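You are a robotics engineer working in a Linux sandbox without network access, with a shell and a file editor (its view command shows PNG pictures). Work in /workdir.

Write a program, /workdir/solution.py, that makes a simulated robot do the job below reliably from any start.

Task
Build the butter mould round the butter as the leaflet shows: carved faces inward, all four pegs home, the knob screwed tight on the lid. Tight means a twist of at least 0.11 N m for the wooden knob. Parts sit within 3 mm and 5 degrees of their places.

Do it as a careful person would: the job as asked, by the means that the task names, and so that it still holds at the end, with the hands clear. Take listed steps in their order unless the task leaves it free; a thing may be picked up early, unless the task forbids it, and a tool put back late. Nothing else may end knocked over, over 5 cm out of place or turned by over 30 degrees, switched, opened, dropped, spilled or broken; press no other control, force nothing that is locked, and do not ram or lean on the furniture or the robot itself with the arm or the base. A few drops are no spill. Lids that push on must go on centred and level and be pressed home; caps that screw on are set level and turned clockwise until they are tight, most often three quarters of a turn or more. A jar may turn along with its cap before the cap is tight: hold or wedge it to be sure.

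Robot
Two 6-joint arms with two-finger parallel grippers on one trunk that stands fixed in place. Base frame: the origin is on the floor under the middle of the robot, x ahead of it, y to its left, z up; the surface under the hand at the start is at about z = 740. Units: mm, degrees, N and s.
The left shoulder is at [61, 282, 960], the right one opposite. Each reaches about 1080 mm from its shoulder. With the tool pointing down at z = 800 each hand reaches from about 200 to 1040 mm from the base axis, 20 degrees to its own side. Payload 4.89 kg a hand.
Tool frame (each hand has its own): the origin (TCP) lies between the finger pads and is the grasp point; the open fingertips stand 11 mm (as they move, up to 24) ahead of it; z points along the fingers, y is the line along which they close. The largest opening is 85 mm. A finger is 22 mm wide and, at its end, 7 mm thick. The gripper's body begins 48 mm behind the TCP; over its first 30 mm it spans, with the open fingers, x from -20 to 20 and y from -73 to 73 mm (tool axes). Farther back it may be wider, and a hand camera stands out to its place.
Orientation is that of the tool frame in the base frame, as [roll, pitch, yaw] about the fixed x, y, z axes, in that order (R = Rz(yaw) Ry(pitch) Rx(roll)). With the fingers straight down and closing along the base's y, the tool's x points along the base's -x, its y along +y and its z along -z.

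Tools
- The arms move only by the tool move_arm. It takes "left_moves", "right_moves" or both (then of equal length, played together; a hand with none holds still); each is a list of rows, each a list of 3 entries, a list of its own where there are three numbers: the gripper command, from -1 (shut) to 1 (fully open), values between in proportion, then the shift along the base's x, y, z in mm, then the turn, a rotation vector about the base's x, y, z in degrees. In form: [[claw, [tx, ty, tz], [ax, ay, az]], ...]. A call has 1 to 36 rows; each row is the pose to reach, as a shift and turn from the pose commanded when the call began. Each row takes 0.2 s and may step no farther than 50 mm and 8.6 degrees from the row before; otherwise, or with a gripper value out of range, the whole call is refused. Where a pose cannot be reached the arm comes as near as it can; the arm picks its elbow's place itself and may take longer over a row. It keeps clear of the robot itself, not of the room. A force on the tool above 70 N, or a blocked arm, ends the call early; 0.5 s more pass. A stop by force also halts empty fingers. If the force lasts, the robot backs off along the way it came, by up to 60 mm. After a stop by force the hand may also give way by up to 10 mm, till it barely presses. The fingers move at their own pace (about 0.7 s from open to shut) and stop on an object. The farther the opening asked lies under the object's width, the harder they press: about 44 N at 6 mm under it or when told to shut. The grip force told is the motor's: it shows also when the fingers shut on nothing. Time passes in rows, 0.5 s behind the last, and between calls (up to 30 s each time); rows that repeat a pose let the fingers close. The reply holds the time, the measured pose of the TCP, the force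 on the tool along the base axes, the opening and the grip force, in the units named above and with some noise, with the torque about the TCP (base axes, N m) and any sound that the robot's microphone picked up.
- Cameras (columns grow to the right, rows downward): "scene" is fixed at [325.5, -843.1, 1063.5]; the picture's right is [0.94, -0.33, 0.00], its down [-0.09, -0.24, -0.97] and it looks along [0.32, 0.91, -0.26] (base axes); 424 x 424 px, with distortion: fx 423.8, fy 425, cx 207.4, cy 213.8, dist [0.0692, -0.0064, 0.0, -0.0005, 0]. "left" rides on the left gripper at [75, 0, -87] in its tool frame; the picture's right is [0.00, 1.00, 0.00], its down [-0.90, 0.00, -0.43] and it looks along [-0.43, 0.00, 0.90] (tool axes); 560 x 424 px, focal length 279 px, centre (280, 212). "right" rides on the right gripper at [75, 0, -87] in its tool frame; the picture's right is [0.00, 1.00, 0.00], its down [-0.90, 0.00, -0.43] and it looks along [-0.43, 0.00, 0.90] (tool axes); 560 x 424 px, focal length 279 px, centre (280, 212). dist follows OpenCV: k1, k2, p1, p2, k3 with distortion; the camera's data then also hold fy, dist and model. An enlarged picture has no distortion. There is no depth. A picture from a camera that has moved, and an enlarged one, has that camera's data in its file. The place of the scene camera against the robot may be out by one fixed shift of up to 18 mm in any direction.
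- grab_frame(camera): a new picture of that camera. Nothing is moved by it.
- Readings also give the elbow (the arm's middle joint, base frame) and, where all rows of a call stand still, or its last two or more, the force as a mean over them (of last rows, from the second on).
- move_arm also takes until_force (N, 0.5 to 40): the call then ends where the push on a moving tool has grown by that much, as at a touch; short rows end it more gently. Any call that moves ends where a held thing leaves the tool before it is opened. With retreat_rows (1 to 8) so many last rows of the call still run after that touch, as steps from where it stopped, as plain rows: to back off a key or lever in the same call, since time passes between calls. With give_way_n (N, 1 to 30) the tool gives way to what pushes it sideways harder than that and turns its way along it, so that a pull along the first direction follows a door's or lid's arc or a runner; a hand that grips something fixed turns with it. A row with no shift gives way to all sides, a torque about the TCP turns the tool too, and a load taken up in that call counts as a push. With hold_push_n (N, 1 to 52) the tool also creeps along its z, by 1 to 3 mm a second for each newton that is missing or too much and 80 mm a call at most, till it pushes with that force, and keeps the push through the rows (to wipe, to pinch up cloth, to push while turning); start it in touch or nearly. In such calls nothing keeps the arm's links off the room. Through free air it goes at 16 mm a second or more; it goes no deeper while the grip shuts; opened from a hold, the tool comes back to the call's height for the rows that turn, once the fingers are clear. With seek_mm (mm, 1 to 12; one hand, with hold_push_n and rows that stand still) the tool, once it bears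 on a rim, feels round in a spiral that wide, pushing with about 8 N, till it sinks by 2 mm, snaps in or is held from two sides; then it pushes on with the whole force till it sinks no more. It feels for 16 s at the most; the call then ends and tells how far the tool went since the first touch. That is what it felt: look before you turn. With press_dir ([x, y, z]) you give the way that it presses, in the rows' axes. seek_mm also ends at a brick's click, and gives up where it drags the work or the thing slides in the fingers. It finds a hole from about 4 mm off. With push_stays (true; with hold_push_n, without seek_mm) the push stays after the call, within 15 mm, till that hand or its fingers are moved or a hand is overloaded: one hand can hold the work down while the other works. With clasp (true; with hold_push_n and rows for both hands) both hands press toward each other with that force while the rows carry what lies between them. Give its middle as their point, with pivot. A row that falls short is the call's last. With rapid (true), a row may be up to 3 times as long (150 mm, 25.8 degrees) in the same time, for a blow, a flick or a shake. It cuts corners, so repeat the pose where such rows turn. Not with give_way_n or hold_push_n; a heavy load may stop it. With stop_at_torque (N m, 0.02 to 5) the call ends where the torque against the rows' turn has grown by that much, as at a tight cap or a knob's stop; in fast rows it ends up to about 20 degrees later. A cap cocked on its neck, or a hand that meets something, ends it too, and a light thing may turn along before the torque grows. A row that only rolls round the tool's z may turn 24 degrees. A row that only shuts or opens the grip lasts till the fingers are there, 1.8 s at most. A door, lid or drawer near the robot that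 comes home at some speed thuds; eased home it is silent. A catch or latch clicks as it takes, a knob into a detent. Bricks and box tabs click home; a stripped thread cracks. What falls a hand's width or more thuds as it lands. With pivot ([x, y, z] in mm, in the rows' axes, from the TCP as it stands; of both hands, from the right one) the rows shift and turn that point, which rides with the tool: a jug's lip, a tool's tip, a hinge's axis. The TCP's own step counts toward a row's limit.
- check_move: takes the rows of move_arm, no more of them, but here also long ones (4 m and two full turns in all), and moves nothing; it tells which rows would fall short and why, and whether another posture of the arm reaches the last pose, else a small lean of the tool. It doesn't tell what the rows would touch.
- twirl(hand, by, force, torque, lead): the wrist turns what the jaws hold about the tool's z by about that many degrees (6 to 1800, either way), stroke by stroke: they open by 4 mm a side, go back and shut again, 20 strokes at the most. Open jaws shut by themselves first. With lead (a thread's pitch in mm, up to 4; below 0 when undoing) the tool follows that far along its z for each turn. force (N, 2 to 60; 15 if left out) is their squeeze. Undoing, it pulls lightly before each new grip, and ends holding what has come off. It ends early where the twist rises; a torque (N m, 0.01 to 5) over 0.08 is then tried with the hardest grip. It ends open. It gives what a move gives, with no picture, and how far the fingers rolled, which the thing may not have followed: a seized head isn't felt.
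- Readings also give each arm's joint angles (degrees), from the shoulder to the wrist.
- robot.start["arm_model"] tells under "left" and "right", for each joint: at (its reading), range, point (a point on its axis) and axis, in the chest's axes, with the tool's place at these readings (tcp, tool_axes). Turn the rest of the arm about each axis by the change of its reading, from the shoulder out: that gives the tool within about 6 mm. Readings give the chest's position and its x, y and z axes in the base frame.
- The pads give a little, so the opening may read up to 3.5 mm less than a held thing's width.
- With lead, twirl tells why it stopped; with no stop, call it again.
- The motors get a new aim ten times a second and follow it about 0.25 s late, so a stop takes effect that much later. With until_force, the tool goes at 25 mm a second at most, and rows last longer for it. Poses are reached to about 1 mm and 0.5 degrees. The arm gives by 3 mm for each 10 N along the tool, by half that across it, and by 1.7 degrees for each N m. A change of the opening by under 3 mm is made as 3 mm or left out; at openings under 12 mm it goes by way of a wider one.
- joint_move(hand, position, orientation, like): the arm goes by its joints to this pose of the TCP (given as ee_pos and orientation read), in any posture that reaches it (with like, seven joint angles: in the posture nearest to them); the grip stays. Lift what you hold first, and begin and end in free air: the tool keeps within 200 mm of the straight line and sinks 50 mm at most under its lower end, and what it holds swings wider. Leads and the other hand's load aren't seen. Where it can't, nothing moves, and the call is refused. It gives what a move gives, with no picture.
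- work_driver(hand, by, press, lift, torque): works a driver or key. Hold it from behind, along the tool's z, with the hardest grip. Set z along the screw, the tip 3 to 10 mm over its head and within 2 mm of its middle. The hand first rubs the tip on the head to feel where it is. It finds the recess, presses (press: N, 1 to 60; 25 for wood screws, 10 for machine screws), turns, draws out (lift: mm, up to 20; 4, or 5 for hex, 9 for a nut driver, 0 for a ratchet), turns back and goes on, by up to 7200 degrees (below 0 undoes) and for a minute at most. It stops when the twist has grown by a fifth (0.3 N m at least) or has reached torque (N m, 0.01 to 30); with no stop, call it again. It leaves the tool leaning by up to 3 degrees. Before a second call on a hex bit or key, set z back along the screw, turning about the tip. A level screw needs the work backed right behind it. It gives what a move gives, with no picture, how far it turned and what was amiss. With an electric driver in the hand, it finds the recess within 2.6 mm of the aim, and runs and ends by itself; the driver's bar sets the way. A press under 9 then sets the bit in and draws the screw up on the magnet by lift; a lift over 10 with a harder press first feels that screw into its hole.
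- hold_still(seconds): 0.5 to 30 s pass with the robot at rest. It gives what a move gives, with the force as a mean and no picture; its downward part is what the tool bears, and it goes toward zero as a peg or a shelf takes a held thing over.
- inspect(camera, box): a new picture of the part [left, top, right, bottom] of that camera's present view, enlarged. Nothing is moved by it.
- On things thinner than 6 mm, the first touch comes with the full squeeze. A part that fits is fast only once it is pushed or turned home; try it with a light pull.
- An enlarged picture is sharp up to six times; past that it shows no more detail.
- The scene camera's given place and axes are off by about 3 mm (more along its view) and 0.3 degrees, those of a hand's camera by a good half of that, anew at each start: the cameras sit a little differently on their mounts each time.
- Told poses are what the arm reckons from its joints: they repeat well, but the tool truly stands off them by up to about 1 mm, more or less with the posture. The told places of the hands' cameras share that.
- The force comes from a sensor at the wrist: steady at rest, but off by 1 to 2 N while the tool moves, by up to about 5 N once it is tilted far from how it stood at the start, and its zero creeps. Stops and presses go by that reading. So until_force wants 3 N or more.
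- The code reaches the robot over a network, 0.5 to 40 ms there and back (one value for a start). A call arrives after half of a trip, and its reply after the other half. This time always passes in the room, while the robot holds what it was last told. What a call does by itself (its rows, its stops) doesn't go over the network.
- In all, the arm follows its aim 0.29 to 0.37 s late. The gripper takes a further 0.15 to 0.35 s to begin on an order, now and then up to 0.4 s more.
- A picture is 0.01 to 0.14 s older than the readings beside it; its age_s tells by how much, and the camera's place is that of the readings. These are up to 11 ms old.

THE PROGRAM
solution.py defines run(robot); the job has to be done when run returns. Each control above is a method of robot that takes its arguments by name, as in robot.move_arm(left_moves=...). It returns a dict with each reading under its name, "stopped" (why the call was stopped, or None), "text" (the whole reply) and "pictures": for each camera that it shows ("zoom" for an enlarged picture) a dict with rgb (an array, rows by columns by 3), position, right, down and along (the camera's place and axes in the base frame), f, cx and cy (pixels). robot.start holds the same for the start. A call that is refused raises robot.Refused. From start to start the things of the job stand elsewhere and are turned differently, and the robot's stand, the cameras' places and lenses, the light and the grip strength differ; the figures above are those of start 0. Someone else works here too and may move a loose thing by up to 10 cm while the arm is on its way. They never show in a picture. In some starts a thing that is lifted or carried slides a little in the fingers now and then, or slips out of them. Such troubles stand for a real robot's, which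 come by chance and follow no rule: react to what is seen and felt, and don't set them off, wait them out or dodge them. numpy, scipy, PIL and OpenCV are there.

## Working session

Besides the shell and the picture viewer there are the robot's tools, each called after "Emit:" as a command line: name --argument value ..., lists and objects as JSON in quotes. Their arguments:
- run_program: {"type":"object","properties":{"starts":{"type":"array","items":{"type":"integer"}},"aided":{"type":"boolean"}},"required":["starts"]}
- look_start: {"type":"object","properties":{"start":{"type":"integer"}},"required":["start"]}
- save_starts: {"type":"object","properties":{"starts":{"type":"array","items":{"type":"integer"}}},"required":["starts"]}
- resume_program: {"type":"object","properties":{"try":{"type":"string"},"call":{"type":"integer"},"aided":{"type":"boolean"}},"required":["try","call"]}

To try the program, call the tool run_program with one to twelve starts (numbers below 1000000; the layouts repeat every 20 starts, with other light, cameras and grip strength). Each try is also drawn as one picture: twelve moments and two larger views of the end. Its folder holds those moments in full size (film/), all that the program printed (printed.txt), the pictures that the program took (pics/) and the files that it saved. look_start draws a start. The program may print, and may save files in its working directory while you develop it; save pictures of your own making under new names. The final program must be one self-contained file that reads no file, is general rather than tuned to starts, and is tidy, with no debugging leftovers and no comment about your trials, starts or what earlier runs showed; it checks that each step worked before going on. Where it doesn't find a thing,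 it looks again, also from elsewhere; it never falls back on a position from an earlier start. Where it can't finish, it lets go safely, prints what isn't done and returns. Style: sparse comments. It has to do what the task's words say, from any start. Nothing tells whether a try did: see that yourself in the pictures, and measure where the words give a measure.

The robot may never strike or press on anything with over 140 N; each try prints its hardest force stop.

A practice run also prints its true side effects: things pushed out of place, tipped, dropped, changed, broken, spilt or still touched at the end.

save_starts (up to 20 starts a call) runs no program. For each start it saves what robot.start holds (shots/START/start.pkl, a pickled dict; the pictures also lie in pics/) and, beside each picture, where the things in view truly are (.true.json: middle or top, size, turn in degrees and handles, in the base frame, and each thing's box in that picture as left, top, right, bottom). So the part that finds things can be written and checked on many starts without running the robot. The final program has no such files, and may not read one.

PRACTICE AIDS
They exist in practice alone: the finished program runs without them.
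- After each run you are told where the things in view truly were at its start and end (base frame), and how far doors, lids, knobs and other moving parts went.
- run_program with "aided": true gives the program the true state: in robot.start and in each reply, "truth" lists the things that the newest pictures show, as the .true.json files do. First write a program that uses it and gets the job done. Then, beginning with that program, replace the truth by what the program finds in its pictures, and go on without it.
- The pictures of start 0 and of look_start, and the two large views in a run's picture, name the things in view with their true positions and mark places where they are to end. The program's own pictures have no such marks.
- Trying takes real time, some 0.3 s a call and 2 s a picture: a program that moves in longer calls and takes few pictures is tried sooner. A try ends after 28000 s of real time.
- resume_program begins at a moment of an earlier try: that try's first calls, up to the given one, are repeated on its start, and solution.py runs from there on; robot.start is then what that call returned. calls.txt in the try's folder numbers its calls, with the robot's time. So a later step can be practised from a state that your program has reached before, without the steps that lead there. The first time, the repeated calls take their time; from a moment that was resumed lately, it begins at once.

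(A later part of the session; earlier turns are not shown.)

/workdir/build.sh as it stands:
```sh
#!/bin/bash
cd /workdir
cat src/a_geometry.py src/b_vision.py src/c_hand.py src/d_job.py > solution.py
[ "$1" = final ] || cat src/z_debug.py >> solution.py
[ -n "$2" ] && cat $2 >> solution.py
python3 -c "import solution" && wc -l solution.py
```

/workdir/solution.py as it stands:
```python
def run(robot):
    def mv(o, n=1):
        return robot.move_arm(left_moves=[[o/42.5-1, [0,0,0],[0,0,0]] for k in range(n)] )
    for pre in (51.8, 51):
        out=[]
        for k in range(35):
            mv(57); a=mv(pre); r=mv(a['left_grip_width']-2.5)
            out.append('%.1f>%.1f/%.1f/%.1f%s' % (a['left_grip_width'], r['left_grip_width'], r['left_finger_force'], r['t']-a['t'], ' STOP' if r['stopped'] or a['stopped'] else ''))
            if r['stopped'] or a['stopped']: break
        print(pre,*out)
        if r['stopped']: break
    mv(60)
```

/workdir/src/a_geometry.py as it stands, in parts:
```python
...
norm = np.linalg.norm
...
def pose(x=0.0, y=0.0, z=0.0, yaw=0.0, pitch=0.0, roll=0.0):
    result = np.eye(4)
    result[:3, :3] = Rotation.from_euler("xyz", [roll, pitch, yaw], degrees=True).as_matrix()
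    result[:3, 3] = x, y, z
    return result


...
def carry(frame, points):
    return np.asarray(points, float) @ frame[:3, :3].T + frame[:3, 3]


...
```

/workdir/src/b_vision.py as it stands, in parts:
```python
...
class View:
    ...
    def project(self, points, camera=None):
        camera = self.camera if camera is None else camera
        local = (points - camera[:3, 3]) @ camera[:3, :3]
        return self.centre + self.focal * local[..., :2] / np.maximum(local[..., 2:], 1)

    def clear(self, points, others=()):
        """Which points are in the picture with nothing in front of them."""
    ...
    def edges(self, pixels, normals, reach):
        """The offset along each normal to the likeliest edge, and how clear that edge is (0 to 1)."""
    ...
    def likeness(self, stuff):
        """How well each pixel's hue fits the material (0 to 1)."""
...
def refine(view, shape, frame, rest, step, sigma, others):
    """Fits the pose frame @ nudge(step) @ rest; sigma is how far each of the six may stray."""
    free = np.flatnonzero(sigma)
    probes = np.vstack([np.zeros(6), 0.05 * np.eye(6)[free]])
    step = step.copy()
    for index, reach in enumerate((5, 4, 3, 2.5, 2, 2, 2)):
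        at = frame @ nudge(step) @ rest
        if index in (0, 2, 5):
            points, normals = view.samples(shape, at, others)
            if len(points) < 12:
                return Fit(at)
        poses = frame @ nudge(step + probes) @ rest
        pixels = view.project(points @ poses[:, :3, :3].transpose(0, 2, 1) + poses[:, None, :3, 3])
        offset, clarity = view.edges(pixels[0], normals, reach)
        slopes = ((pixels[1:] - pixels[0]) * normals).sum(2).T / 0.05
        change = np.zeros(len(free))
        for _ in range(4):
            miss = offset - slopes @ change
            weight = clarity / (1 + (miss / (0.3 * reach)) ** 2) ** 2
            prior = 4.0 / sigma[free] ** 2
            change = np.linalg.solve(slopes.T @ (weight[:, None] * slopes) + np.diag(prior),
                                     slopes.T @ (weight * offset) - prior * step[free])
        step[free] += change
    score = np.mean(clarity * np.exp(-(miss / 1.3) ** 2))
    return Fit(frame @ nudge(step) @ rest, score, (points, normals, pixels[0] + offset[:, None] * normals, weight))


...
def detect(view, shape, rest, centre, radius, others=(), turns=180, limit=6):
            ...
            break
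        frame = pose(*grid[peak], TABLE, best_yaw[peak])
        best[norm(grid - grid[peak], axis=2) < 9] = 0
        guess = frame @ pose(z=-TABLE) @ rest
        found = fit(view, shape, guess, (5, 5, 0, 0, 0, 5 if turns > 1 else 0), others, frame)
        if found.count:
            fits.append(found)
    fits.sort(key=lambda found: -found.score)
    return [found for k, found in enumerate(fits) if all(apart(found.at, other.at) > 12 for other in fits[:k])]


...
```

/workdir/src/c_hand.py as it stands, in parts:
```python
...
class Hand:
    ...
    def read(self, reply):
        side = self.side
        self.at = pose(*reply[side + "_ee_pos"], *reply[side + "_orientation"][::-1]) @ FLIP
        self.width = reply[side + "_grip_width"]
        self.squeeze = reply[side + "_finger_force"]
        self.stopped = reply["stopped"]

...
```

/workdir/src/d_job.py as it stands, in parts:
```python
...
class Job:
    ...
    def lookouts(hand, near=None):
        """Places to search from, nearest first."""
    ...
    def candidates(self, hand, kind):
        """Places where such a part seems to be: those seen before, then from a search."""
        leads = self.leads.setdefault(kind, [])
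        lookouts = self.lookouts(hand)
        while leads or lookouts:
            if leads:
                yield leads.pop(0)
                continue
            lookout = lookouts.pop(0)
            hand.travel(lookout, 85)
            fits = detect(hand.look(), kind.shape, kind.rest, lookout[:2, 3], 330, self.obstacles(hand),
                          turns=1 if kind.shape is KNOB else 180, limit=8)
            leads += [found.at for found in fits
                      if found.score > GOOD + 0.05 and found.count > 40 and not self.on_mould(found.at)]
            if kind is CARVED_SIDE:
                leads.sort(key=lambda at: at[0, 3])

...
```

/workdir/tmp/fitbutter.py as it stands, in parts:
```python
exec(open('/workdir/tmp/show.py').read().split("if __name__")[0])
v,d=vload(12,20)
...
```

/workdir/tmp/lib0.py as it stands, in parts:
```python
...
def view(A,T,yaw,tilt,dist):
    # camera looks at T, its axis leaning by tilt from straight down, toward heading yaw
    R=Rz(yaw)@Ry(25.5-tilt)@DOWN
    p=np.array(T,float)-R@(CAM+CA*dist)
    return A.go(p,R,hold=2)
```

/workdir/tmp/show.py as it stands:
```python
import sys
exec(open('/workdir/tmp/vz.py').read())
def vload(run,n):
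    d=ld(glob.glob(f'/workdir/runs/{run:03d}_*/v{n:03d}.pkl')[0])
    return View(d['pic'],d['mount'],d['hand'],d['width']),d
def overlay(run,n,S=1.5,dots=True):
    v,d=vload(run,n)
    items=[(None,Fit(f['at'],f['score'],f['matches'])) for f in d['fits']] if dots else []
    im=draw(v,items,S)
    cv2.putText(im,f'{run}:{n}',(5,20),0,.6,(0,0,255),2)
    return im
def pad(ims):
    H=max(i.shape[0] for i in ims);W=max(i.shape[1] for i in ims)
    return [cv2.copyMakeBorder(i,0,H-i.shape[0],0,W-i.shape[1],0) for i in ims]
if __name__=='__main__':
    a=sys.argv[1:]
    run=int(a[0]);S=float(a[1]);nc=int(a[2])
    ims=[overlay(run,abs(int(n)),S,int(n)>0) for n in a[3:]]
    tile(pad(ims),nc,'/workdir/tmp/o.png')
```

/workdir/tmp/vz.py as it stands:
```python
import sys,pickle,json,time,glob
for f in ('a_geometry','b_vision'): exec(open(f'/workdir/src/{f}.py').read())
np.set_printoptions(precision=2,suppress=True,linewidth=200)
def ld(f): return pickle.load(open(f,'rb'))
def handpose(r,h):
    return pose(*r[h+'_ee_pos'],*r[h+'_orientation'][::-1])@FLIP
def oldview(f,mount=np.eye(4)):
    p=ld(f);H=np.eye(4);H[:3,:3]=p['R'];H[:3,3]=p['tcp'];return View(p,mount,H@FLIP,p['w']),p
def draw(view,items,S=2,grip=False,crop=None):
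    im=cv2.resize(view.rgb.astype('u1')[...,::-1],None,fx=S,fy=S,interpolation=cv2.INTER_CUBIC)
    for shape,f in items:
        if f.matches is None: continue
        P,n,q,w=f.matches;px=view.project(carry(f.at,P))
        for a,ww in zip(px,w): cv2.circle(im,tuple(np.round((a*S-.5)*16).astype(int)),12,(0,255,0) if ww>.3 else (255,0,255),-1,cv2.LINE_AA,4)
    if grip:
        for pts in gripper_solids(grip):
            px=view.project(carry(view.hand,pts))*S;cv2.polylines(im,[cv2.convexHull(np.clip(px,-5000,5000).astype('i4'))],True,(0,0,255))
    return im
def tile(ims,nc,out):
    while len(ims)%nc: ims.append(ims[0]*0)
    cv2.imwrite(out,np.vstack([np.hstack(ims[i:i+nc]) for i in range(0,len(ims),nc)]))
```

```bash
cd /workdir; python3 - <<'EOF'
exec(open('/workdir/tmp/show.py').read().split("if __name__")[0])
v,d=vload(12,20);f=d['fits'][0]
g=fit(v,BUTTER,f['guess'],f['span'])
P,n,q,w=g.matches
px=v.project(carry(g.at,P));off,cl=v.edges(px,n,3)
c=px.mean(0);sg=np.sign(((px-c)*n).sum(1))
o=np.argsort(np.arctan2(*(px-c).T))
print(np.c_[px,off*sg,cl][o].round(1).tolist())
print(v.likeness('butter')[100:350:40,240:330:20])
EOF
```

```text
[[283.8, 48.5, 0.0, 1.0], [276.2, 48.5, 0.0, 1.0], [268.6, 48.5, 0.1, 1.0], [261.0, 48.5, 0.1, 1.0], [253.4, 48.5, 0.1, 1.0], [245.8, 48.5, 0.1, 1.0], [238.2, 48.6, 0.1, 1.0], [226.6, 49.7, 0.3, 1.0], [220.9, 52.7, -0.0, 1.0], [216.1, 57.7, 0.3, 1.0], [211.7, 62.3, -0.1, 1.0], [203.1, 71.5, -0.1, 1.0], [198.6, 80.8, -0.0, 1.0], [198.7, 101.2, 0.2, 1.0], [199.7, 116.0, 0.3, 1.0], [200.8, 130.4, 0.3, 1.0], [201.8, 144.4, 0.4, 1.0], [202.7, 158.1, 0.5, 1.0], [203.7, 171.4, 0.6, 1.0], [204.6, 184.5, 0.9, 1.0], [205.5, 197.2, 0.9, 1.0], [206.4, 209.6, 0.8, 1.0], [207.3, 221.7, 0.6, 1.0], [208.1, 233.5, 0.7, 1.0], [208.9, 245.1, 0.7, 1.0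], [209.7, 256.4, 0.9, 1.0], [210.5, 267.5, 0.9, 1.0], [211.3, 278.3, 0.9, 1.0], [212.0, 288.9, 1.1, 1.0], [212.8, 299.2, 1.1, 1.0], [213.5, 309.3, 1.1, 1.0], [214.2, 319.3, 1.4, 1.0], [214.9, 329.0, 1.3, 1.0], [216.2, 347.8, 1.6, 1.0], [217.5, 359.6, 1.8, 1.0], [219.2, 365.0, 1.6, 1.0], [222.9, 369.6, 1.7, 1.0], [229.0, 372.3, 1.2, 1.0], [239.8, 373.0, 1.4, 1.0], [247.1, 373.0, 1.4, 1.0], [254.4, 373.0, 1.4, 1.0], [261.8, 373.0, 1.4, 1.0], [269.1, 373.1, 1.3, 1.0], [276.4, 373.1, 1.3, 1.0], [283.7, 373.1, 1.4, 1.0], [291.1, 373.1, 1.4, 1.0], [298.4, 373.1, 1.4, 1.0], [305.7, 373.1, 1.4, 1.0], [313.1, 373.1, 1.4, 1.0], [320.4, 373.1, 1.4, 1.0], [327.7, 373.1, 1.4, 1.0], [338.5, 372.4, 1.1, 1.0], [344.7, 369.8, 0.9, 1.0], [348.5, 365.2, 0.1, 1.0], [351.4, 347.9, 0.0, 1.0], [352.1, 338.6, -0.1, 1.0], [352.9, 329.1, 0.2, 1.0], [353.7, 319.4, -0.1, 1.0], [354.5, 309.4, 0.0, 1.0], [355.3, 299.3, 0.1, 1.0], [356.1, 288.9, 0.4, 1.0], [356.9, 278.4, 0.4, 1.0], [357.8, 267.5, 0.5, 1.0], [358.6, 256.4, 0.7, 1.0], [359.5, 245.1, 0.9, 1.0], [360.5, 233.5, 0.9, 1.0], [361.4, 221.7, 0.9, 1.0], [362.4, 209.5, 0.8, 1.0], [363.3, 197.1, 1.0, 1.0], [364.4, 184.4, 0.9, 1.0], [365.4, 171.3, 0.9, 1.0], [366.4, 157.9, 0.9, 1.0], [367.5, 144.2, 1.0, 1.0], [368.6, 130.2, 0.9, 1.0], [369.8, 115.7, 1.1, 1.0], [371.0, 100.9, 1.3, 1.0], [371.2, 80.5, 1.0, 1.0], [366.7, 71.2, 0.4, 1.0], [357.4, 62.0, 0.3, 1.0], [352.4, 57.4, 0.3, 1.0], [347.0, 52.4, 0.2, 1.0], [341.0, 49.5, -0.1, 1.0], [329.4, 48.4, -0.2, 1.0], [321.8, 48.4, -0.2, 1.0], [314.2, 48.4, -0.1, 1.0], [306.6, 48.4, -0.2, 1.0], [299.0, 48.4, 0.0, 1.0], [291.4, 48.4, -0.0, 1.0]]
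[[1. 1. 1. 1. 1.]
 [1. 1. 1. 1. 1.]
 [1. 1. 1. 1. 1.]
 [1. 1. 1. 1. 1.]
 [1. 1. 1. 1. 1.]
 [1. 1. 1. 1. 1.]
 [1. 1. 1. 1. 1.]]
```

```bash
cd /workdir; cat > tmp/ed.py <<'EOF'
def sub(f,a,b):
    f='/workdir/src/'+{'a':'a_geometry','b':'b_vision','c':'c_hand','d':'d_job','z':'z_debug'}.get(f,f)+'.py'
    s=open(f).read(); assert s.count(a)==1,(f,a,s.count(a)); open(f,'w').write(s.replace(a,b))
EOF
python3 - <<'EOF'
exec(open('/workdir/tmp/ed.py').read())
sub('b','''    score = np.mean(clarity * np.exp(-(miss / 1.3) ** 2))
''','''    tolerance = 1.0 + 0.25 * view.focal / norm(carry(at, shape.middle) - view.camera[:3, 3])
    score = np.mean(clarity * np.exp(-(miss / tolerance) ** 2))
''')
sub('b','other.at) > 12 for','other.at) > 35 for')
sub('d','''        lookouts = self.lookouts(hand)
        while leads or lookouts:
            if leads:
                yield leads.pop(0)
                continue
''','''        lookouts, second_looks = self.lookouts(hand), 2
        while leads or lookouts:
            if leads:
                at = leads.pop(0)
                yield at
                if second_looks:
                    second_looks -= 1
                    leads.clear()
                    lookouts.insert(0, pose(*at[:2, 3], 1040))
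                continue
''')
EOF
./build.sh
python3 - <<'EOF'
import json,glob,numpy as np
for s in range(20):
    T={}
    for f in glob.glob(f'/workdir/shots/{s}/pics/*.true.json'):
        j=json.load(open(f)); j=j if isinstance(j,list) else j.get('things',j)
        for t in j: T.setdefault((t['name'],tuple(t.get('centre',t.get('middle',[]))) ),t)
    if s==0: print([k for k in T])
EOF
```

```text
1133 solution.py
[('marble bed', (653.0, 62.0, 756.0)), ('end board', (535.0, -211.0, 785.0)), ('carved side', (724.0, 331.0, 785.0)), ('end board', (587.0, -232.0, 785.0)), ('carved side', (780.0, 322.0, 785.0)), ('locking peg', (713.0, -171.0, 785.0)), ('locking peg', (712.0, -219.0, 785.0)), ('locking peg', (711.0, -267.0, 785.0)), ('locking peg', (710.0, -315.0, 785.0)), ('cold butter', (537.0, 343.0, 771.0)), ('mould lid', (452.0, -344.0, 757.0)), ('wooden knob', (843.0, -272.0, 759.0)), ('peg block', (712.0, -243.0, 760.0)), ('short draining stand', (561.0, -221.0, 750.0)), ('blue dish', (537.0, 343.0, 746.0)), ('long draining stand', (752.0, 326.0, 750.0))]
```

Emit:
run_program --starts '[0,2,3]' --aided true

```text
start 0: the program ran to its end; ended at 474 s after 304 calls; force stops 0; side effects: bm key1 is still touched; picture: runs/019_start0/film.png
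truly, at the start (base frame, mm): marble bed middle [653.0, 62.0, 756.0], turned 68.0 degrees; end board middle [535.0, -211.0, 785.0], turned -21.0 degrees; carved side middle [724.0, 331.0, 785.0], turned -99.0 degrees; end board middle [587.0, -232.0, 785.0], turned -21.0 degrees; carved side middle [780.0, 322.0, 785.0], turned -99.0 degrees; locking peg middle [713.0, -171.0, 785.0], turned -91.0 degrees; locking peg middle [712.0, -219.0, 785.0], turned -91.0 degrees; locking peg middle [711.0, -267.0, 785.0], turned -91.0 degrees; locking peg middle [710.0, -315.0, 785.0], turned -91.0 degrees; cold butter middle [537.0, 343.0, 771.0], turned -115.0 degrees; mould lid middle [452.0, -344.0, 757.0], turned -17.0 degrees; wooden knob middle [843.0, -272.0, 759.0], turned -132.0 degrees; peg block middle [712.0, -243.0, 760.0], turned -91.0 degrees; short draining stand middle [561.0, -221.0, 750.0], turned -111.0 degrees; blue dish middle [537.0, 343.0, 746.0], turned -115.0 degrees; long draining stand middle [752.0, 326.0, 750.0], turned -99.0 degrees
truly, at the end (base frame, mm): marble bed middle [653.0, 62.0, 756.0], turned 68.0 degrees; end board middle [678.0, 125.0, 800.0], turned -112.0 degrees; carved side middle [617.0, 76.0, 800.0], turned 67.0 degrees; end board middle [626.0, 0.0, 800.0], turned -111.0 degrees; carved side middle [686.0, 49.0, 800.0], turned -112.0 degrees; locking peg middle [713.0, -171.0, 785.0], turned -91.0 degrees; locking peg middle [671.0, -24.0, 908.0], turned -112.0 degrees; locking peg middle [631.0, 144.0, 819.0], turned 67.0 degrees; locking peg middle [673.0, -19.0, 819.0], turned -111.0 degrees; cold butter middle [653.0, 62.0, 800.0], turned -112.0 degrees; mould lid middle [452.0, -344.0, 757.0], turned -17.0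 degrees; wooden knob middle [843.0, -272.0, 759.0], turned -132.0 degrees; peg block middle [712.0, -243.0, 760.0], turned -91.0 degrees; short draining stand middle [561.0, -221.0, 750.0], turned -111.0 degrees; leaflet middle [981.0, 18.0, 873.0], turned -86.0 degrees; blue dish middle [537.0, 343.0, 746.0], turned -115.0 degrees
 0.   0.   0.  -0.2] err [-1.3  0.6 -0.5] yaw -0.1 tilt 0
    fit SIDE   0.67/47 d [-3.1  0.4  0.   0.   0.  -0.3] err [ 0.3 -0.3 -0.5] yaw -1.2 tilt 0
    feel short 46.9 STOP off [ 0.6 -0.2 46.9] F [0.3, -0.5, 2.3] call 282
Trying again: the peg does not go into its place
> add_peg right -1 -1 t=450 call 284 real 1290
  view 53 t=451 call 286 right at [668.4 -27.6 927.4  67.7   5.1] w 11.2 f 279
    fit PEG    0.75/86 d [ 0.  -0.2  0.2 -0.1  0.8  0. ] err [  2.8   5.7 -26.1] yaw -0.5 tilt 4
    fit BED    0.86/134 d [ 3.3 -0.2  0.   0.   0.  -0. ] err [-0.2  0.5  0. ] yaw -0.5 tilt 0
    fit END    0.70/166 d [-2.7 -0.   0.   0.   0.   0.3] err [-0.9  1.  -0.5] yaw 0.2 tilt 0
    fit SIDE   0.71/45 d [ 2.8 -1.2  0.   0.   0.   0.9] err [-0.5  0.6 -0.5] yaw -0.3 tilt 0
    feel short 47.0 STOP off [ 0.7  0.1 47. ] F [0.2, -0.5, 2.9] call 288
  view 54 t=457 call 291 right at [668.9 -26.8 927.1  67.6   5.7] w 11.2 f 279
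    fit PEG    0.77/87 d [ 0.1 -0.   0.7 -0.   1.5 -0. ] err [  2.    5.  -25.9] yaw -0.6 tilt 5
    fit BED    0.86/150 d [-0.3  0.   0.   0.   0.  -0.1] err [-0.3  0.3  0. ] yaw -0.6 tilt 0
    fit END    0.69/166 d [0.1 0.1 0.  0.  0.  0.1] err [-1.2 -0.  -0.5] yaw 0.1 tilt 0
    fit SIDE   0.75/46 d [-0.1 -0.5  0.   0.   0.   0.4] err [-1.1  0.6 -0.5] yaw -0.1 tilt 0
    feel short 47.7 STOP off [ 1.  -0.3 47.7] F [0.7, -0.1, 2.5] call 293
  view 55 t=463 call 296 right at [668.4 -27.2 926.5  67.7   7.6] w 11.2 f 279
    fit PEG    0.76/89 d [ 0.6  0.   0.1 -0.   1.2 -0. ] err [  2.1   5.5 -25.2] yaw -0.5 tilt 7
    fit BED    0.87/151 d [0.2 0.  0.  0.  0.  0.1] err [-0.2  0.6  0. ] yaw -0.5 tilt 0
    fit END    0.67/166 d [-0.1 -0.1  0.   0.   0.   0.1] err [-1.   0.  -0.5] yaw 0.3 tilt 0
    fit SIDE   0.76/46 d [ 0.3 -0.3  0.   0.   0.   0.2] err [-1.3 -0.2 -0.5] yaw 0.2 tilt 0
    feel short 47.7 STOP off [ 0.4  0.8 47.7] F [0.5, -0.8, 2.8] call 298
  view 56 t=469 call 301 right at [668.4 -27.5 925.4  67.6   8.8] w 11.2 f 279
    fit PEG    0.72/89 d [-0.4  0.   0.6 -0.   0.3  0. ] err [  2.2   5.5 -24.5] yaw -0.6 tilt 8
    fit BED    0.84/151 d [-0.5 -0.1  0.   0.   0.  -0.1] err [-0.4  0.1  0. ] yaw -0.6 tilt 0
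    fit END    0.66/165 d [ 0.3 -0.2  0.   0.   0.   0.5] err [-0.9 -0.1 -0.5] yaw -0.2 tilt 0
    fit SIDE   0.79/46 d [-0.7  0.2 -0.   0.   0.  -0.2] err [-1.  -0.2 -0.5] yaw -0.0 tilt 0
    feel short 48.4 STOP off [ 1.   0.1 48.4] F [0.2, 0.3, 2.1] call 303
Not finished: the peg does not go into its place
real 1394

start 2: the program ran to its end; ended at 489 s after 282 calls; force stops 0; side effects: none; picture: runs/019_start2/film.png
truly, at the start (base frame, mm): marble bed middle [726.0, 20.0, 756.0], turned 172.0 degrees; end board middle [614.0, -246.0, 785.0], turned -23.0 degrees; carved side middle [718.0, 310.0, 785.0], turned -96.0 degrees; end board middle [666.0, -267.0, 785.0], turned -23.0 degrees; carved side middle [774.0, 304.0, 785.0], turned -96.0 degrees; locking peg middle [810.0, -136.0, 785.0], turned -90.0 degrees; locking peg middle [810.0, -184.0, 785.0], turned -90.0 degrees; locking peg middle [809.0, -232.0, 785.0], turned -90.0 degrees; locking peg middle [809.0, -280.0, 785.0], turned -90.0 degrees; cold butter middle [616.0, 227.0, 771.0], turned -96.0 degrees; mould lid middle [841.0, -431.0, 757.0], turned 90.0 degrees; wooden knob middle [663.0, -479.0, 759.0], turned 74.0 degrees; short draining stand middle [640.0, -256.0, 750.0], turned -113.0 degrees; blue dish middle [616.0, 227.0, 746.0], turned -96.0 degrees; peg block middle [810.0, -208.0, 760.0], turned -90.0 degrees; long draining stand middle [746.0, 307.0, 750.0], turned -96.0 degrees
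truly, at the end (base frame, mm): marble bed middle [726.0, 20.0, 756.0], turned 172.0 degrees; end board middle [656.0, 8.0, 800.0], turned -7.0 degrees; carved side middle [719.0, -37.0, 800.0], turned 172.0 degrees; end board middle [791.0, -10.0, 800.0], turned -7.0 degrees; carved side middle [737.0, 77.0, 800.0], turned -8.0 degrees; locking peg middle [810.0, -136.0, 785.0], turned -90.0 degrees; locking peg middle [810.0, -184.0, 785.0], turned -90.0 degrees; locking peg middle [809.0, -232.0, 785.0], turned -90.0 degrees; locking peg middle [809.0, -280.0, 785.0], turned -90.0 degrees; cold butter middle [726.0, 20.0, 800.0], turned -8.0 degrees; mould lid middle [841.0, -431.0, 757.0], turned 90.0 degrees; wooden knob middle [663.0, -479.0, 759.0], turned 74.0 degrees; long draining stand middle [746.0, 307.0, 750.0], turned -96.0 degrees; blue dish middle [616.0, 227.0, 746.0], turned -96.0 degrees; leaflet middle [1004.0, -20.0, 873.0], turned -81.0 degrees
 t=420 call 244 left at [774.9 309.2 873.1 -95.8   0.1] w 31.6 f 279
    fit SIDE   0.56/63 d [-2.  -3.4  0.   0.   0.  -0.7] err [ 32.4 214.8 -14.5] yaw -88.8 tilt 0
    feel short 0.5  off [-0.3  0.1 -0.4] F [0.3, -0.2, 0.5] call 246
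Trying again: the fingers missed the carved side
> add_side left -1 t=427 call 249 real 1148
> fetch left t=427 call 249 real 1148
  view 61 t=431 call 251 left at [ 500.   279.8 1079.8   -0.1    0.1] w 84.8 f 279
    detect SIDE 0.51/210@723,274 0.49/208@706,327 0.31/176@690,119 0.19/198@655,277
  view 62 t=435 call 253 left at [ 700.1  279.6 1079.9   -0.2    0.1] w 84.8 f 279
    detect SIDE 0.64/159@738,68
  view 63 t=438 call 255 left at [ 820.   400.1 1079.9   -0.1    0.1] w 84.8 f 279
    detect SIDE 0.55/87@719,295 0.36/198@1092,477 0.35/170@756,90 0.32/219@1090,347 0.29/219@874,119 0.24/34@1047,632
  view 64 t=443 call 257 left at [ 560.    20.2 1080.    -0.1    0.1] w 84.8 f 279
    detect SIDE 0.69/140@743,79 0.31/235@674,281
  view 65 t=448 call 259 left at [ 560.5  499.7 1079.6   -0.1    0. ] w 84.8 f 279
    detect SIDE 0.49/221@704,311 0.38/30@792,278 0.08/43@777,709
  view 66 t=452 call 261 left at [ 450.1  420.3 1040.1   70.     0.1] w 84.8 f 279
    detect SIDE 0.42/165@686,285 0.30/207@488,670 0.29/190@172,473 0.12/181@653,344
  view 67 t=456 call 263 left at [ 620.1  420.1 1039.9   70.     0.1] w 84.8 f 279
    detect SIDE 0.60/97@693,286 0.54/105@739,282 0.45/166@744,341 0.25/209@657,671 0.17/142@685,343
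  view 68 t=459 call 265 left at [ 779.7  419.3 1039.9   69.9    0.1] w 84.8 f 279
    detect SIDE 0.33/180@1079,430 0.24/217@819,670 0.16/128@580,671
  view 69 t=464 call 267 left at [ 449.8  160.1 1039.8   70.     0.1] w 84.8 f 279
    detect SIDE 0.54/86@700,82 0.05/103@316,405
  view 70 t=467 call 269 left at [ 620.2  160.2 1039.8   69.9    0.1] w 84.8 f 279
    detect SIDE 0.72/87@728,77 0.48/220@742,290 0.25/203@680,289
  view 71 t=471 call 271 left at [ 779.8  159.5 1040.1   70.     0.1] w 84.8 f 279
    detect SIDE 0.86/78@741,74 0.66/96@772,289 0.38/69@731,35
  view 72 t=476 call 274 left at [683.  299.5 938.2  -5.9   0.2] w 84.8 f 583
    fit CARVED_FACE 0.46/248 d [-0.8  0.2 -0.3  0.   0.   0.3] 
  view 73 t=482 call 278 left at [775.  309.3 872.9 -95.9   0.3] w 32.4 f 279
    fit SIDE   0.58/63 d [-1.7 -2.1  0.   0.   0.   0.9] err [ 33.7 214.8 -14.5] yaw -87.2 tilt 0
    feel short 0.5  off [-0.3  0.4 -0.2] F [0.0, 0.1, 0.6] call 280
Not finished: the fingers missed the carved side
real 1294

start 3: the program ran to its end; ended at 444 s after 285 calls; force stops 0; side effects: bm key2 is still touched; picture: runs/019_start3/film.png
truly, at the start (base frame, mm): marble bed middle [602.0, -17.0, 756.0], turned 11.0 degrees; end board middle [638.0, -227.0, 785.0], turned -17.0 degrees; carved side middle [694.0, 296.0, 785.0], turned -79.0 degrees; end board middle [691.0, -243.0, 785.0], turned -17.0 degrees; carved side middle [749.0, 307.0, 785.0], turned -79.0 degrees; locking peg middle [766.0, -179.0, 785.0], turned -90.0 degrees; locking peg middle [766.0, -227.0, 785.0], turned -90.0 degrees; locking peg middle [765.0, -275.0, 785.0], turned -90.0 degrees; locking peg middle [765.0, -323.0, 785.0], turned -90.0 degrees; cold butter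 middle [561.0, 194.0, 771.0], turned -88.0 degrees; mould lid middle [542.0, -242.0, 757.0], turned 71.0 degrees; wooden knob middle [566.0, -412.0, 759.0], turned -86.0 degrees; blue dish middle [561.0, 194.0, 746.0], turned -88.0 degrees; long draining stand middle [722.0, 302.0, 750.0], turned -79.0 degrees; leaflet middle [931.0, -6.0, 873.0], turned -83.0 degrees
truly, at the end (base frame, mm): marble bed middle [602.0, -17.0, 756.0], turned 11.0 degrees; end board middle [536.0, -30.0, 800.0], turned 11.0 degrees; carved side middle [596.0, 19.0, 800.0], turned 11.0 degrees; end board middle [669.0, -4.0, 800.0], turned 11.0 degrees; carved side middle [610.0, -57.0, 800.0], turned -170.0 degrees; locking peg middle [766.0, -179.0, 785.0], turned -90.0 degrees; locking peg middle [766.0, -227.0, 785.0], turned -90.0 degrees; locking peg middle [657.0, 45.0, 887.0], turned 12.0 degrees; locking peg middle [765.0, -323.0, 785.0], turned -90.0 degrees; cold butter middle [602.0, -17.0, 800.0], turned 12.0 degrees; mould lid middle [542.0, -242.0, 757.0], turned 71.0 degrees; blue dish middle [561.0, 194.0, 746.0], turned -88.0 degrees; leaflet middle [931.0, -6.0, 873.0], turned -83.0 degrees; long draining stand middle [722.0, 302.0, 750.0], turned -79.0 degrees; short draining stand middle [665.0, -235.0, 750.0], turned -107.0 degrees; peg block middle [766.0, -251.0, 760.0], turned -90.0 degrees
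 d [-0.1 -0.1  0.   0.   0.   0.1] err [ 0.2 -1.3 -0.5] yaw -0.1 tilt 0
    fit SIDE   0.69/37 d [-0.   0.   0.   0.   0.  -0.1] err [ 0.1 -0.7 -0.5] yaw -0.2 tilt 0
    feel short 24.8 STOP off [ 0.1  1.2 24.8] F [-0.1, 0.5, 2.3] call 263
Trying again: the peg does not go into its place
> add_peg right 1 1 t=414 call 265 real 1192
  view 51 t=415 call 267 right at [656.3  44.4 933.6  11.5   1.9] w 11.2 f 279
    fit PEG    0.74/62 d [ 0.5 -0.3  0.5 -0.1  0.5  0. ] err [ 2.6  0.1 -4.7] yaw -0.6 tilt 0
    fit BED    0.95/55 d [ 0.3 -0.2  0.   0.   0.   0.1] err [-0.  -0.2  0. ] yaw 0.3 tilt 0
    fit END    0.72/152 d [-0.3 -0.1  0.   0.   0.  -0.1] err [ 0.3 -1.4 -0.5] yaw -0.1 tilt 0
    fit SIDE   0.56/37 d [ 0.  -2.2  0.   0.   0.   0.3] err [ 0.8 -2.9 -0.5] yaw 0.1 tilt 0
    feel short 25.3 STOP off [ 0.3  0.7 25.3] F [-0.2, 0.6, 2.0] call 269
  view 52 t=422 call 272 right at [656.3  43.8 932.6  11.5   2.4] w 11.2 f 279
    fit PEG    0.73/62 d [-0.  0. -0.  0.  0. -0.] err [ 3.  -0.5 -4.6] yaw 0.4 tilt 1
    fit BED    0.94/55 d [-0.5  0.3  0.   0.   0.  -0.1] err [-0.6 -0.   0. ] yaw 0.2 tilt 0
    fit END    0.76/159 d [ 0.4 -0.1  0.   0.   0.   0.1] err [ 0.2 -0.5 -0.5] yaw -0.1 tilt 0
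    fit SIDE   0.89/38 d [ 0.1  2.2  0.   0.   0.  -0.3] err [-0.1 -0.5 -0.5] yaw -0.3 tilt 0
    feel short 25.3 STOP off [ 0.5  1.2 25.3] F [-0.6, -0.5, 2.4] call 274
  view 53 t=430 call 277 right at [655.6  44.3 932.2  11.5   2.5] w 11.2 f 279
    fit PEG    0.74/62 d [-0.1 -0.   0.1 -0.  -0.1 -0. ] err [ 3.3  0.2 -3.9] yaw -0.6 tilt 1
    fit BED    0.94/54 d [ 0.5 -0.2  0.   0.   0.  -0. ] err [-0.1 -0.1  0. ] yaw 0.2 tilt 0
    fit END    0.80/152 d [-0.1  0.1  0.   0.   0.  -0. ] err [ 0.6 -1.5 -0.5] yaw -0.2 tilt 0
    fit SIDE   0.66/36 d [ 0.  -0.   0.   0.   0.  -0.1] err [ 0.5 -0.6 -0.5] yaw -0.4 tilt 0
    feel short 24.1 STOP off [-0.1  1.2 24.1] F [0.2, 1.0, 0.8] call 279
  view 54 t=438 call 282 right at [655.8  45.  934.   11.5   2.5] w 11.2 f 279
    fit PEG    0.76/63 d [ 0.   0.1  0.1  0.1  0.  -0. ] err [ 2.4  0.  -4.1] yaw -0.7 tilt 1
    fit BED    0.95/55 d [-0.3  0.1  0.   0.   0.  -0. ] err [-0.5 -0.   0. ] yaw 0.1 tilt 0
    fit END    0.75/155 d [-0.   0.1  0.   0.   0.   0.2] err [ 0.2 -1.4 -0.5] yaw 0.0 tilt 0
    fit SIDE   0.81/42 d [-0.1  0.   0.   0.   0.   0.1] err [ 0.  -0.6 -0.5] yaw -0.3 tilt 0
    feel short 25.4 STOP off [ 0.5  0.7 25.4] F [-0.7, 0.4, 2.9] call 284
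Not finished: the peg does not go into its place
real 1288
```

```bash
cd /workdir; grep -v "^  view" runs/019_start0/printed.txt | cut -c1-200 | sed -n 38,175p
```

```text
    fit END    0.87/177 d [ 0.2 -1.7  0.   0.   0.   0.1] err [ 0.4 -0.2 -0.5] yaw -0.3 tilt 0
    end +1 [68.3 -0.5 -0.1] end -1 [-67.8  -1.7   0.1]
> add_butter left t=115 call 67 real 336
> fetch left t=115 call 67 real 336
    detect BUTTER 0.94/94@537,342 0.21/108@708,289
    fit BUTTER 0.68/88 d [ 0.6  1.5  0.   0.   0.  -0.1] err [-0.2  0.2  0.5] yaw -0.2 tilt 0
    feel short 0.2  off [0.1 0.2 0.1] F [-0.3, 0.1, 0.5] call 74
    !! call 82 t 138.2 move_arm ['stopped in row 4 (left hand): the held thing left the tool; the commanded pose is now the measured one'] 49.2 85.2
Trying again: the left arm was stopped: stopped in row 4 (left hand): the held thing left the tool; the commanded pose is now the measured one
> add_butter left t=138 call 82 real 391
    fit BUTTER 0.75/71 d [-0.  -0.  -4.4 -0.  -0.5 -0. ] err [ 0.4  0.3 -1.5] yaw -0.2 tilt 0
    fit BED    0.88/120 d [-0.6 -0.6  0.   0.   0.  -0.2] err [-0.  -0.6  0. ] yaw -0.6 tilt 0
    fit BUTTER 0.74/71 d [ 0.2 -0.2 -0.2 -0.  -0.1 -0. ] err [-0.   0.3 -2.2] yaw -0.7 tilt 1
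    fit BED    0.93/115 d [0.2 0.  0.  0.  0.  0. ] err [ 0.1 -0.5  0. ] yaw -0.6 tilt 0
    feel short 0.3  off [-0.  -0.1 -0.3] F [0.0, 0.4, -2.7] call 89
    feel short 1.2  off [ 0.1 -0.2  1.2] F [-0.5, 0.6, 1.5] call 90
> review left t=155 call 92 real 438
    fit BED    0.89/139 d [-0.3  0.   0.   0.   0.  -0.1] err [-0.1 -0.8  0. ] yaw -0.7 tilt 0
    fit END    0.81/236 d [-0.1  0.5  0.   0.   0.   0.1] err [ 0.2  0.1 -0.5] yaw 0.3 tilt 0
    fit END    0.83/177 d [ 0.4  0.2  0.   0.   0.  -0. ] err [ 0.3 -0.6 -0.5] yaw -0.6 tilt 0
    fit BUTTER 0.91/72 d [ 0.7 -0.5  0.   0.   0.   0.1] err [ 0.7 -0.4 -0.5] yaw -0.6 tilt 0
    end +1 [68.1 -0.   0. ] end -1 [-67.4  -1.5   0.1] butter [ 0.7 -0.5  0.1]
> add_side left 1 t=157 call 94 real 443
> fetch left t=157 call 94 real 443
    detect SIDE 0.82/211@724,329 0.64/218@779,320
    fit CARVED_FACE 0.68/248 d [-0.7  0.1 -0.1  0.   0.  -0.1] 
    fit SIDE   0.95/63 d [-1.1 -0.3 -0.   0.   0.  -0.1] err [ 0.5 -0.8  0.5] yaw 0.2 tilt 0
    feel short 0.6  off [ 0.5 -0.1  0.1] F [-0.1, 0.2, 0.5] call 106
    fit SIDE   0.87/37 d [ 1.1 -0.1 -0.5  0.  -0.  -0. ] err [-0.1 -1.4 -0.1] yaw 0.1 tilt 1
    fit BED    0.87/96 d [-0.6  0.   0.   0.   0.  -0. ] err [-0.3 -1.3  0. ] yaw -0.7 tilt 0
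    fit END    0.85/222 d [-0.9 -0.9  0.   0.   0.   0. ] err [ 0.5 -1.6 -0.5] yaw 0.3 tilt 0
    fit END    0.73/96 d [-0.3 -1.8  0.   0.   0.  -0.6] err [ 1.6 -2.  -0.5] yaw -1.2 tilt 0
    feel short 0.3  off [ 0.1 -0.3  0. ] F [0.1, 0.3, -1.3] call 115
    feel short 2.3 STOP off [ 0.2 -0.2  2.3] F [-0.2, 0.2, 0.7] call 116
    feel short 0.7  off [-0.4 -0.6 -0.1] F [-0.4, 0.0, -1.3] call 117
> review left t=202 call 119 real 555
    fit BED    0.89/134 d [0.4 0.1 0.  0.  0.  0.1] err [-0.2 -0.9  0. ] yaw -0.6 tilt 0
    fit END    0.82/178 d [1.  0.5 0.  0.  0.  0.2] err [ 0.4  0.  -0.5] yaw -0.4 tilt 0
    fit END    0.85/145 d [0.3 1.9 0.  0.  0.  1. ] err [ 0.1 -0.6 -0.5] yaw -0.2 tilt 0
    fit BUTTER 0.83/72 d [-0.1  0.1  0.   0.   0.  -0.7] err [ 0.5 -0.5 -0.5] yaw -1.2 tilt 0
    fit SIDE   0.67/121 d [ 0.5  0.4  0.   0.   0.  -0.5] err [-0.2 -0.6 -0.5] yaw -0.0 tilt 0
    end +1 [68.3 -0.4  0.2] end -1 [-67.3  -1.3   0.4] butter [ 0.6 -0.5 -0.6] side +1 [ 0.3 57.5 -0.5]
> push_side left 1 t=210 call 124 real 575
    feel short 0.2  off [-0.  -0.2 -0.1] F [-0.9, 0.9, 0.2] call 128
    feel short 3.4 STOP off [-0.1 -0.3  3.4] F [-0.4, 0.5, 0.7] call 129
    feel short 0.4  off [0.2 0.2 0.2] F [-1.9, 0.7, 0.1] call 131
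    feel short 1.4  off [-1.3  0.3  0.3] F [-4.5, 2.2, 0.3] call 132
> review left t=230 call 133 real 621
    fit BED    0.88/136 d [ 0.1  0.   0.   0.   0.  -0. ] err [-0.2 -0.8  0. ] yaw -0.6 tilt 0
    fit END    0.78/202 d [-0.3  0.   0.   0.   0.   0. ] err [ 0.2 -0.2 -0.5] yaw -0.4 tilt 0
    fit END    0.87/158 d [-0.2 -0.2  0.   0.   0.   0.2] err [ 0.2 -0.7 -0.5] yaw 0.0 tilt 0
    fit BUTTER 0.77/72 d [-0.2 -0.4  0.   0.   0.   0.4] err [ 0.7 -0.7 -0.5] yaw -0.8 tilt 0
    fit SIDE   0.80/84 d [-0.4 -0.4  0.   0.   0.   0.1] err [-0.2 -0.2 -0.5] yaw -0.5 tilt 0
    end +1 [68.  -0.4  0.2] end -1 [-67.5  -1.5   0.6] butter [ 0.4 -0.8 -0.2] side +1 [-0.2 35.6  0.1]
> add_side left -1 t=236 call 137 real 635
> fetch left t=236 call 137 real 635
    fit CARVED_FACE 0.66/248 d [-0.6  0.1 -0.1  0.   0.   0. ] 
    fit SIDE   0.96/63 d [-1.1 -0.3 -0.   0.   0.  -0. ] err [-0.3 -0.3  0.5] yaw 0.2 tilt 0
    feel short 0.9  off [-0.7 -0.5  0. ] F [-0.6, 0.3, 0.0] call 147
    fit SIDE   0.85/37 d [-0.3  0.4 -0.2 -0.  -1.   0. ] err [ 0.5 -0.2  0.8] yaw -0.6 tilt 0
    fit BED    0.88/83 d [ 0.2  0.3  0.   0.   0.  -0. ] err [-0.4 -0.5  0. ] yaw -0.6 tilt 0
    fit END    0.84/26 d [ 0.4  0.8  0.   0.   0.  -0.4] err [-0.5  0.8 -0.5] yaw -0.8 tilt 0
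    fit END    0.83/155 d [ 0. -0.  0.  0.  0.  0.] err [ 0.1 -0.4 -0.5] yaw 0.0 tilt 0
    feel short 0.8  off [ 0.  -0.6  0.5] F [-0.1, 0.3, -1.2] call 155
    feel short 2.8 STOP off [ 0.1 -0.1  2.8] F [-0.5, -0.7, 0.7] call 156
    feel short 0.6  off [ 0.3 -0.   0.5] F [0.2, 0.3, -1.9] call 157
> review left t=272 call 159 real 745
    fit BED    0.88/133 d [-0.2 -0.7  0.   0.   0.  -0.1] err [ 0.1 -1.   0. ] yaw -0.7 tilt 0
    fit END    0.80/149 d [-0.1 -0.8  0.   0.   0.   0.5] err [ 0.8 -0.1 -0.5] yaw -0.4 tilt 0
    fit END    0.90/112 d [-0.2 -0.2  0.   0.   0.  -0.5] err [ 0.6 -0.1 -0.5] yaw -0.6 tilt 0
    fit BUTTER 0.78/73 d [ 0.3 -0.4  0.   0.   0.   0.2] err [ 1.5 -0.7 -0.5] yaw -0.6 tilt 0
    fit SIDE   0.77/86 d [-0.   0.1 -0.   0.   0.   0.1] err [ 0.1 -0.3 -0.5] yaw -0.5 tilt 0
    fit SIDE   0.89/122 d [0.  0.1 0.  0.  0.  0.1] err [ 0.3 -0.6 -0.5] yaw 0.4 tilt 0
    end +1 [68.3 -0.4  0.3] end -1 [-67.7  -1.7   0.1] butter [ 0.8 -1.2  0. ] side +1 [-0.2 35.7  0.2] side -1 [   0.4  -59.7 -179.9]
> push_side left -1 t=276 call 163 real 758
    feel short 0.4  off [ 0.2 -0.3 -0.2] F [0.0, -0.1, 0.0] call 167
    feel short 2.7 STOP off [ 0.3 -0.4  2.7] F [0.3, -0.2, 0.9] call 168
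    feel short 0.4  off [-0.2 -0.1 -0.3] F [0.6, 0.1, 0.1] call 170
    feel short 0.6  off [ 0.4 -0.3  0.3] F [2.4, -0.6, -0.4] call 171
> review left t=296 call 172 real 812
    fit BED    0.87/124 d [-0.1  0.2  0.   0.   0.   0.1] err [-0.1 -1.   0. ] yaw -0.6 tilt 0
    fit END    0.76/166 d [ 0.   1.   0.   0.   0.  -0.1] err [ 0.6 -0.6 -0.5] yaw -0.4 tilt 0
    fit END    0.83/133 d [-0.1  2.6  0.   0.   0.  -0. ] err [ 0.  -0.2 -0.5] yaw -0.5 tilt 0
    fit BUTTER 0.80/64 d [ 0.4  4.   0.   0.   0.  -0.5] err [-2.2  1.2 -0.5] yaw -1.0 tilt 0
    fit SIDE   0.83/82 d [ 0.4  0.8  0.   0.   0.  -0.2] err [ 0.3 -0.7 -0.5] yaw -0.6 tilt 0
    fit SIDE   0.79/86 d [ 0.4 -0.6  0.   0.   0.   0. ] err [-0.4 -0.5 -0.5] yaw -0.6 tilt 0
    end +1 [68.3  0.6  0.2] end -1 [-67.8   0.9   0.1] butter [ 1.2  2.8 -0.4] side +1 [ 0.3 36.6  0. ] side -1 [   0.   -35.4 -180. ]
> close_sides left t=302 call 176 real 830
> add_peg right 1 1 t=307 call 178 real 844
> fetch right t=307 call 178 real 844
    detect PEG 0.80/98@712,-265 0.73/98@710,-314 0.70/107@713,-217 0.46/100@697,-173 0.32/107@772,-272
    fit PEG    0.85/68 d [-0.9  1.5  0.   0.   0.  -4.3] err [-0.2  0.2  0.5] yaw 0.3 tilt 0
    feel short 0.3  off [0.2 0.  0.2] F [0.1, -0.3, 0.2] call 185
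    fit PEG    0.80/75 d [ 0.3  0.1 -1.   0.  -0.   0. ] err [ 0.1  1.1 -1.4] yaw 0.2 tilt 0
    fit BED    0.97/57 d [0.7 0.6 0.  0.  0.  0.2] err [-0.3 -0.1  0. ] yaw -0.4 tilt 0
    fit END    0.82/159 d [-0.4 -0.   0.   0.   0.  -0.3] err [ 0.  -0.1 -0.5] yaw -0.5 tilt 0
    fit SIDE   0.86/38 d [-0.4 -0.2  0.   0.   0.  -0.1] err [-0.  -0.3 -0.5] yaw -0.4 tilt 0
    feel short 0.2  off [-0.   0.1  0.1] F [0.2, -0.3, 0.1] call 193
    feel short 1.9  off [0.2 0.4 1.8] F [0.1, -0.4, 2.6] call 194
> review right t=339 call 196 real 943
    fit BED    0.84/120 d [-0.1  0.1  0.   0.   0.   0. ] err [-0.4 -0.1  0. ] yaw -0.4 tilt 0
    fit END    0.82/144 d [ 0.4 -0.4  0.   0.   0.   0.7] err [ 0.4  0.1 -0.5] yaw 0.2 tilt 0
    fit END    0.87/131 d [-0.5  0.1  0.   0.   0.   0.1] err [-0.4  0.1 -0.5] yaw -0.3 tilt 0
    fit BUTTER 0.77/83 d [-0.8 -3.5  0.   0.   0.   0.2] err [ 0.3 -0.1 -0.5] yaw -0.6 tilt 0
    fit SIDE   0.81/86 d [-0.4  0.3  0.   0.   0.   0.1] err [-0.5 -0.6 -0.5] yaw -0.3 tilt 0
    fit SIDE   0.82/80 d [-0.1  0.4  0.   0.   0.   0. ] err [-0.3  0.4 -0.5] yaw -0.4 tilt 0
    fit PEG    0.88/49 d [-0.2  0.7  0.   0.   0.   0.5] err [-1.1  0.2  0. ] yaw 0.1 tilt 0
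    end +1 [68.3  0.2  0.6] end -1 [-68.3   1.    0.1] butter [ 0.3 -0.7 -0.2] side +1 [-0.5 36.7  0.1] side -1 [   0.2  -35.8 -180. ] peg +1 +1 [67.8 51.4  0.5]
> add_peg right -1 -1 t=343 call 200 real 953
> fetch right t=343 call 200 real 953
    fit PEG    0.80/78 d [0.  1.3 0.  0.  0.  7.1] err [-0.4  0.3  0.5] yaw -0.5 tilt 0
    feel short 0.6  off [-0.5  0.3 -0.1] F [0.3, -0.5, 0.1] call 206
    fit PEG    0.78/75 d [ 0.8  0.3 -0.7 -0.  -0.1 -0. ] err [ 0.5  0.6 -1.2] yaw -0.3 tilt 1
    fit BED    0.80/149 d [-2.1 -0.   0.   0.   0.   0.1] err [-1.2 -2.1  0. ] yaw -0.3 tilt 0
    fit END    0.84/176 d [ 2.3 -0.6  0.   0.   0.  -0. ] err [ 0.4  0.  -0.5] yaw -0.2 tilt 0
    fit SIDE   0.79/47 d [-1.3 -0.3  0.   0.   0.  -0.1] err [-0.8 -0.3 -0.5] yaw -0.4 tilt 0
    feel short 0.2  off [ 0.2 -0.  -0. ] F [0.7, -0.4, -0.3] call 214
    feel short 2.2  off [0.3 0.1 2.2] F [0.1, -0.7, 4.1] call 215
> review right t=371 call 217 real 1029
    fit BED    0.87/144 d [ 2.   0.2  0.   0.   0.  -0.1] err [-0.6 -0.2  0. ] yaw -0.4 tilt 0
    fit END    0.80/142 d [ 0.1  0.8 -0.   0.   0.  -0.1] err [-0.5  0.4 -0.5] yaw 0.1 tilt 0
    fit END    0.92/102 d [-2.3  0.4  0.   0.   0.  -0.2] err [-0.4  0.  -0.5] yaw 0.5 tilt 0
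    fit BUTTER 0.71/74 d [0.4 0.  0.  0.  0.  0. ] err [ 0.2  0.2 -0.5] yaw -0.6 tilt 0
    fit SIDE   0.84/84 d [ 0.  -0.   0.   0.   0.  -0.1] err [-0.7 -0.6 -0.5] yaw -0.3 tilt 0
    fit SIDE   0.84/82 d [1.9 0.4 0.  0.  0.  0.1] err [-0.6 -0.3 -0.5] yaw -0.4 tilt 0
    fit PEG    0.90/49 d [0.4 0.1 0.  0.  0.  0.3] err [-1.3  0.5  0. ] yaw 0.5 tilt 0
    fit PEG    0.96/34 d [-2.9 -0.8  0.   0.   0.   0.2] err [-0.1 -0.   0. ] yaw -0.1 tilt 0
    end +1 [68.4  1.   0.5] end -1 [-68.3   0.8  -0.1] butter [ 0.7 -0.6 -0.2] side +1 [-0.5 36.7  0. ] side -1 [  -0.5  -35.9 -180. ] peg +1 +1 [68.2 51.5  0.8] peg -1 -1 [-68.8 -50.5   0.2]
Trying again: peg -1 -1 is not in its place
> add_peg right -1 -1 t=377 call 222 real 1043
> fetch right t=377 call 222 real 1043
    fit PEG    0.87/68 d [-0.5  1.1  0.   0.   0.  -4.7] err [0.1 0.7 0.5] yaw -0.1 tilt 0
    feel short 0.4  off [-0.3 -0.4  0. ] F [-0.2, -0.1, -0.3] call 227
    fit PEG    0.71/77 d [ 1.9  0.1  1.7  0.   0.4 -0. ] err [  0.7   2.2 -10.5] yaw -0.2 tilt 0
    fit BED    0.79/147 d [-1.6 -0.2  0.   0.   0.   0. ] err [-1.1 -1.7  0. ] yaw -0.3 tilt 0
    fit END    0.73/167 d [ 2.2 -1.3  0.   0.   0.  -0.1] err [ 0.3 -0.1 -1.5] yaw -0.6 tilt 2
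    fit SIDE   0.74/46 d [-2.2  1.1  0.   0.   0.   0.1] err [-0.1 -0.2 -0.5] yaw -0.2 tilt 1
    feel short 45.8 STOP off [ 1.   0.7 45.8] F [0.0, -0.2, 3.4] call 237
```

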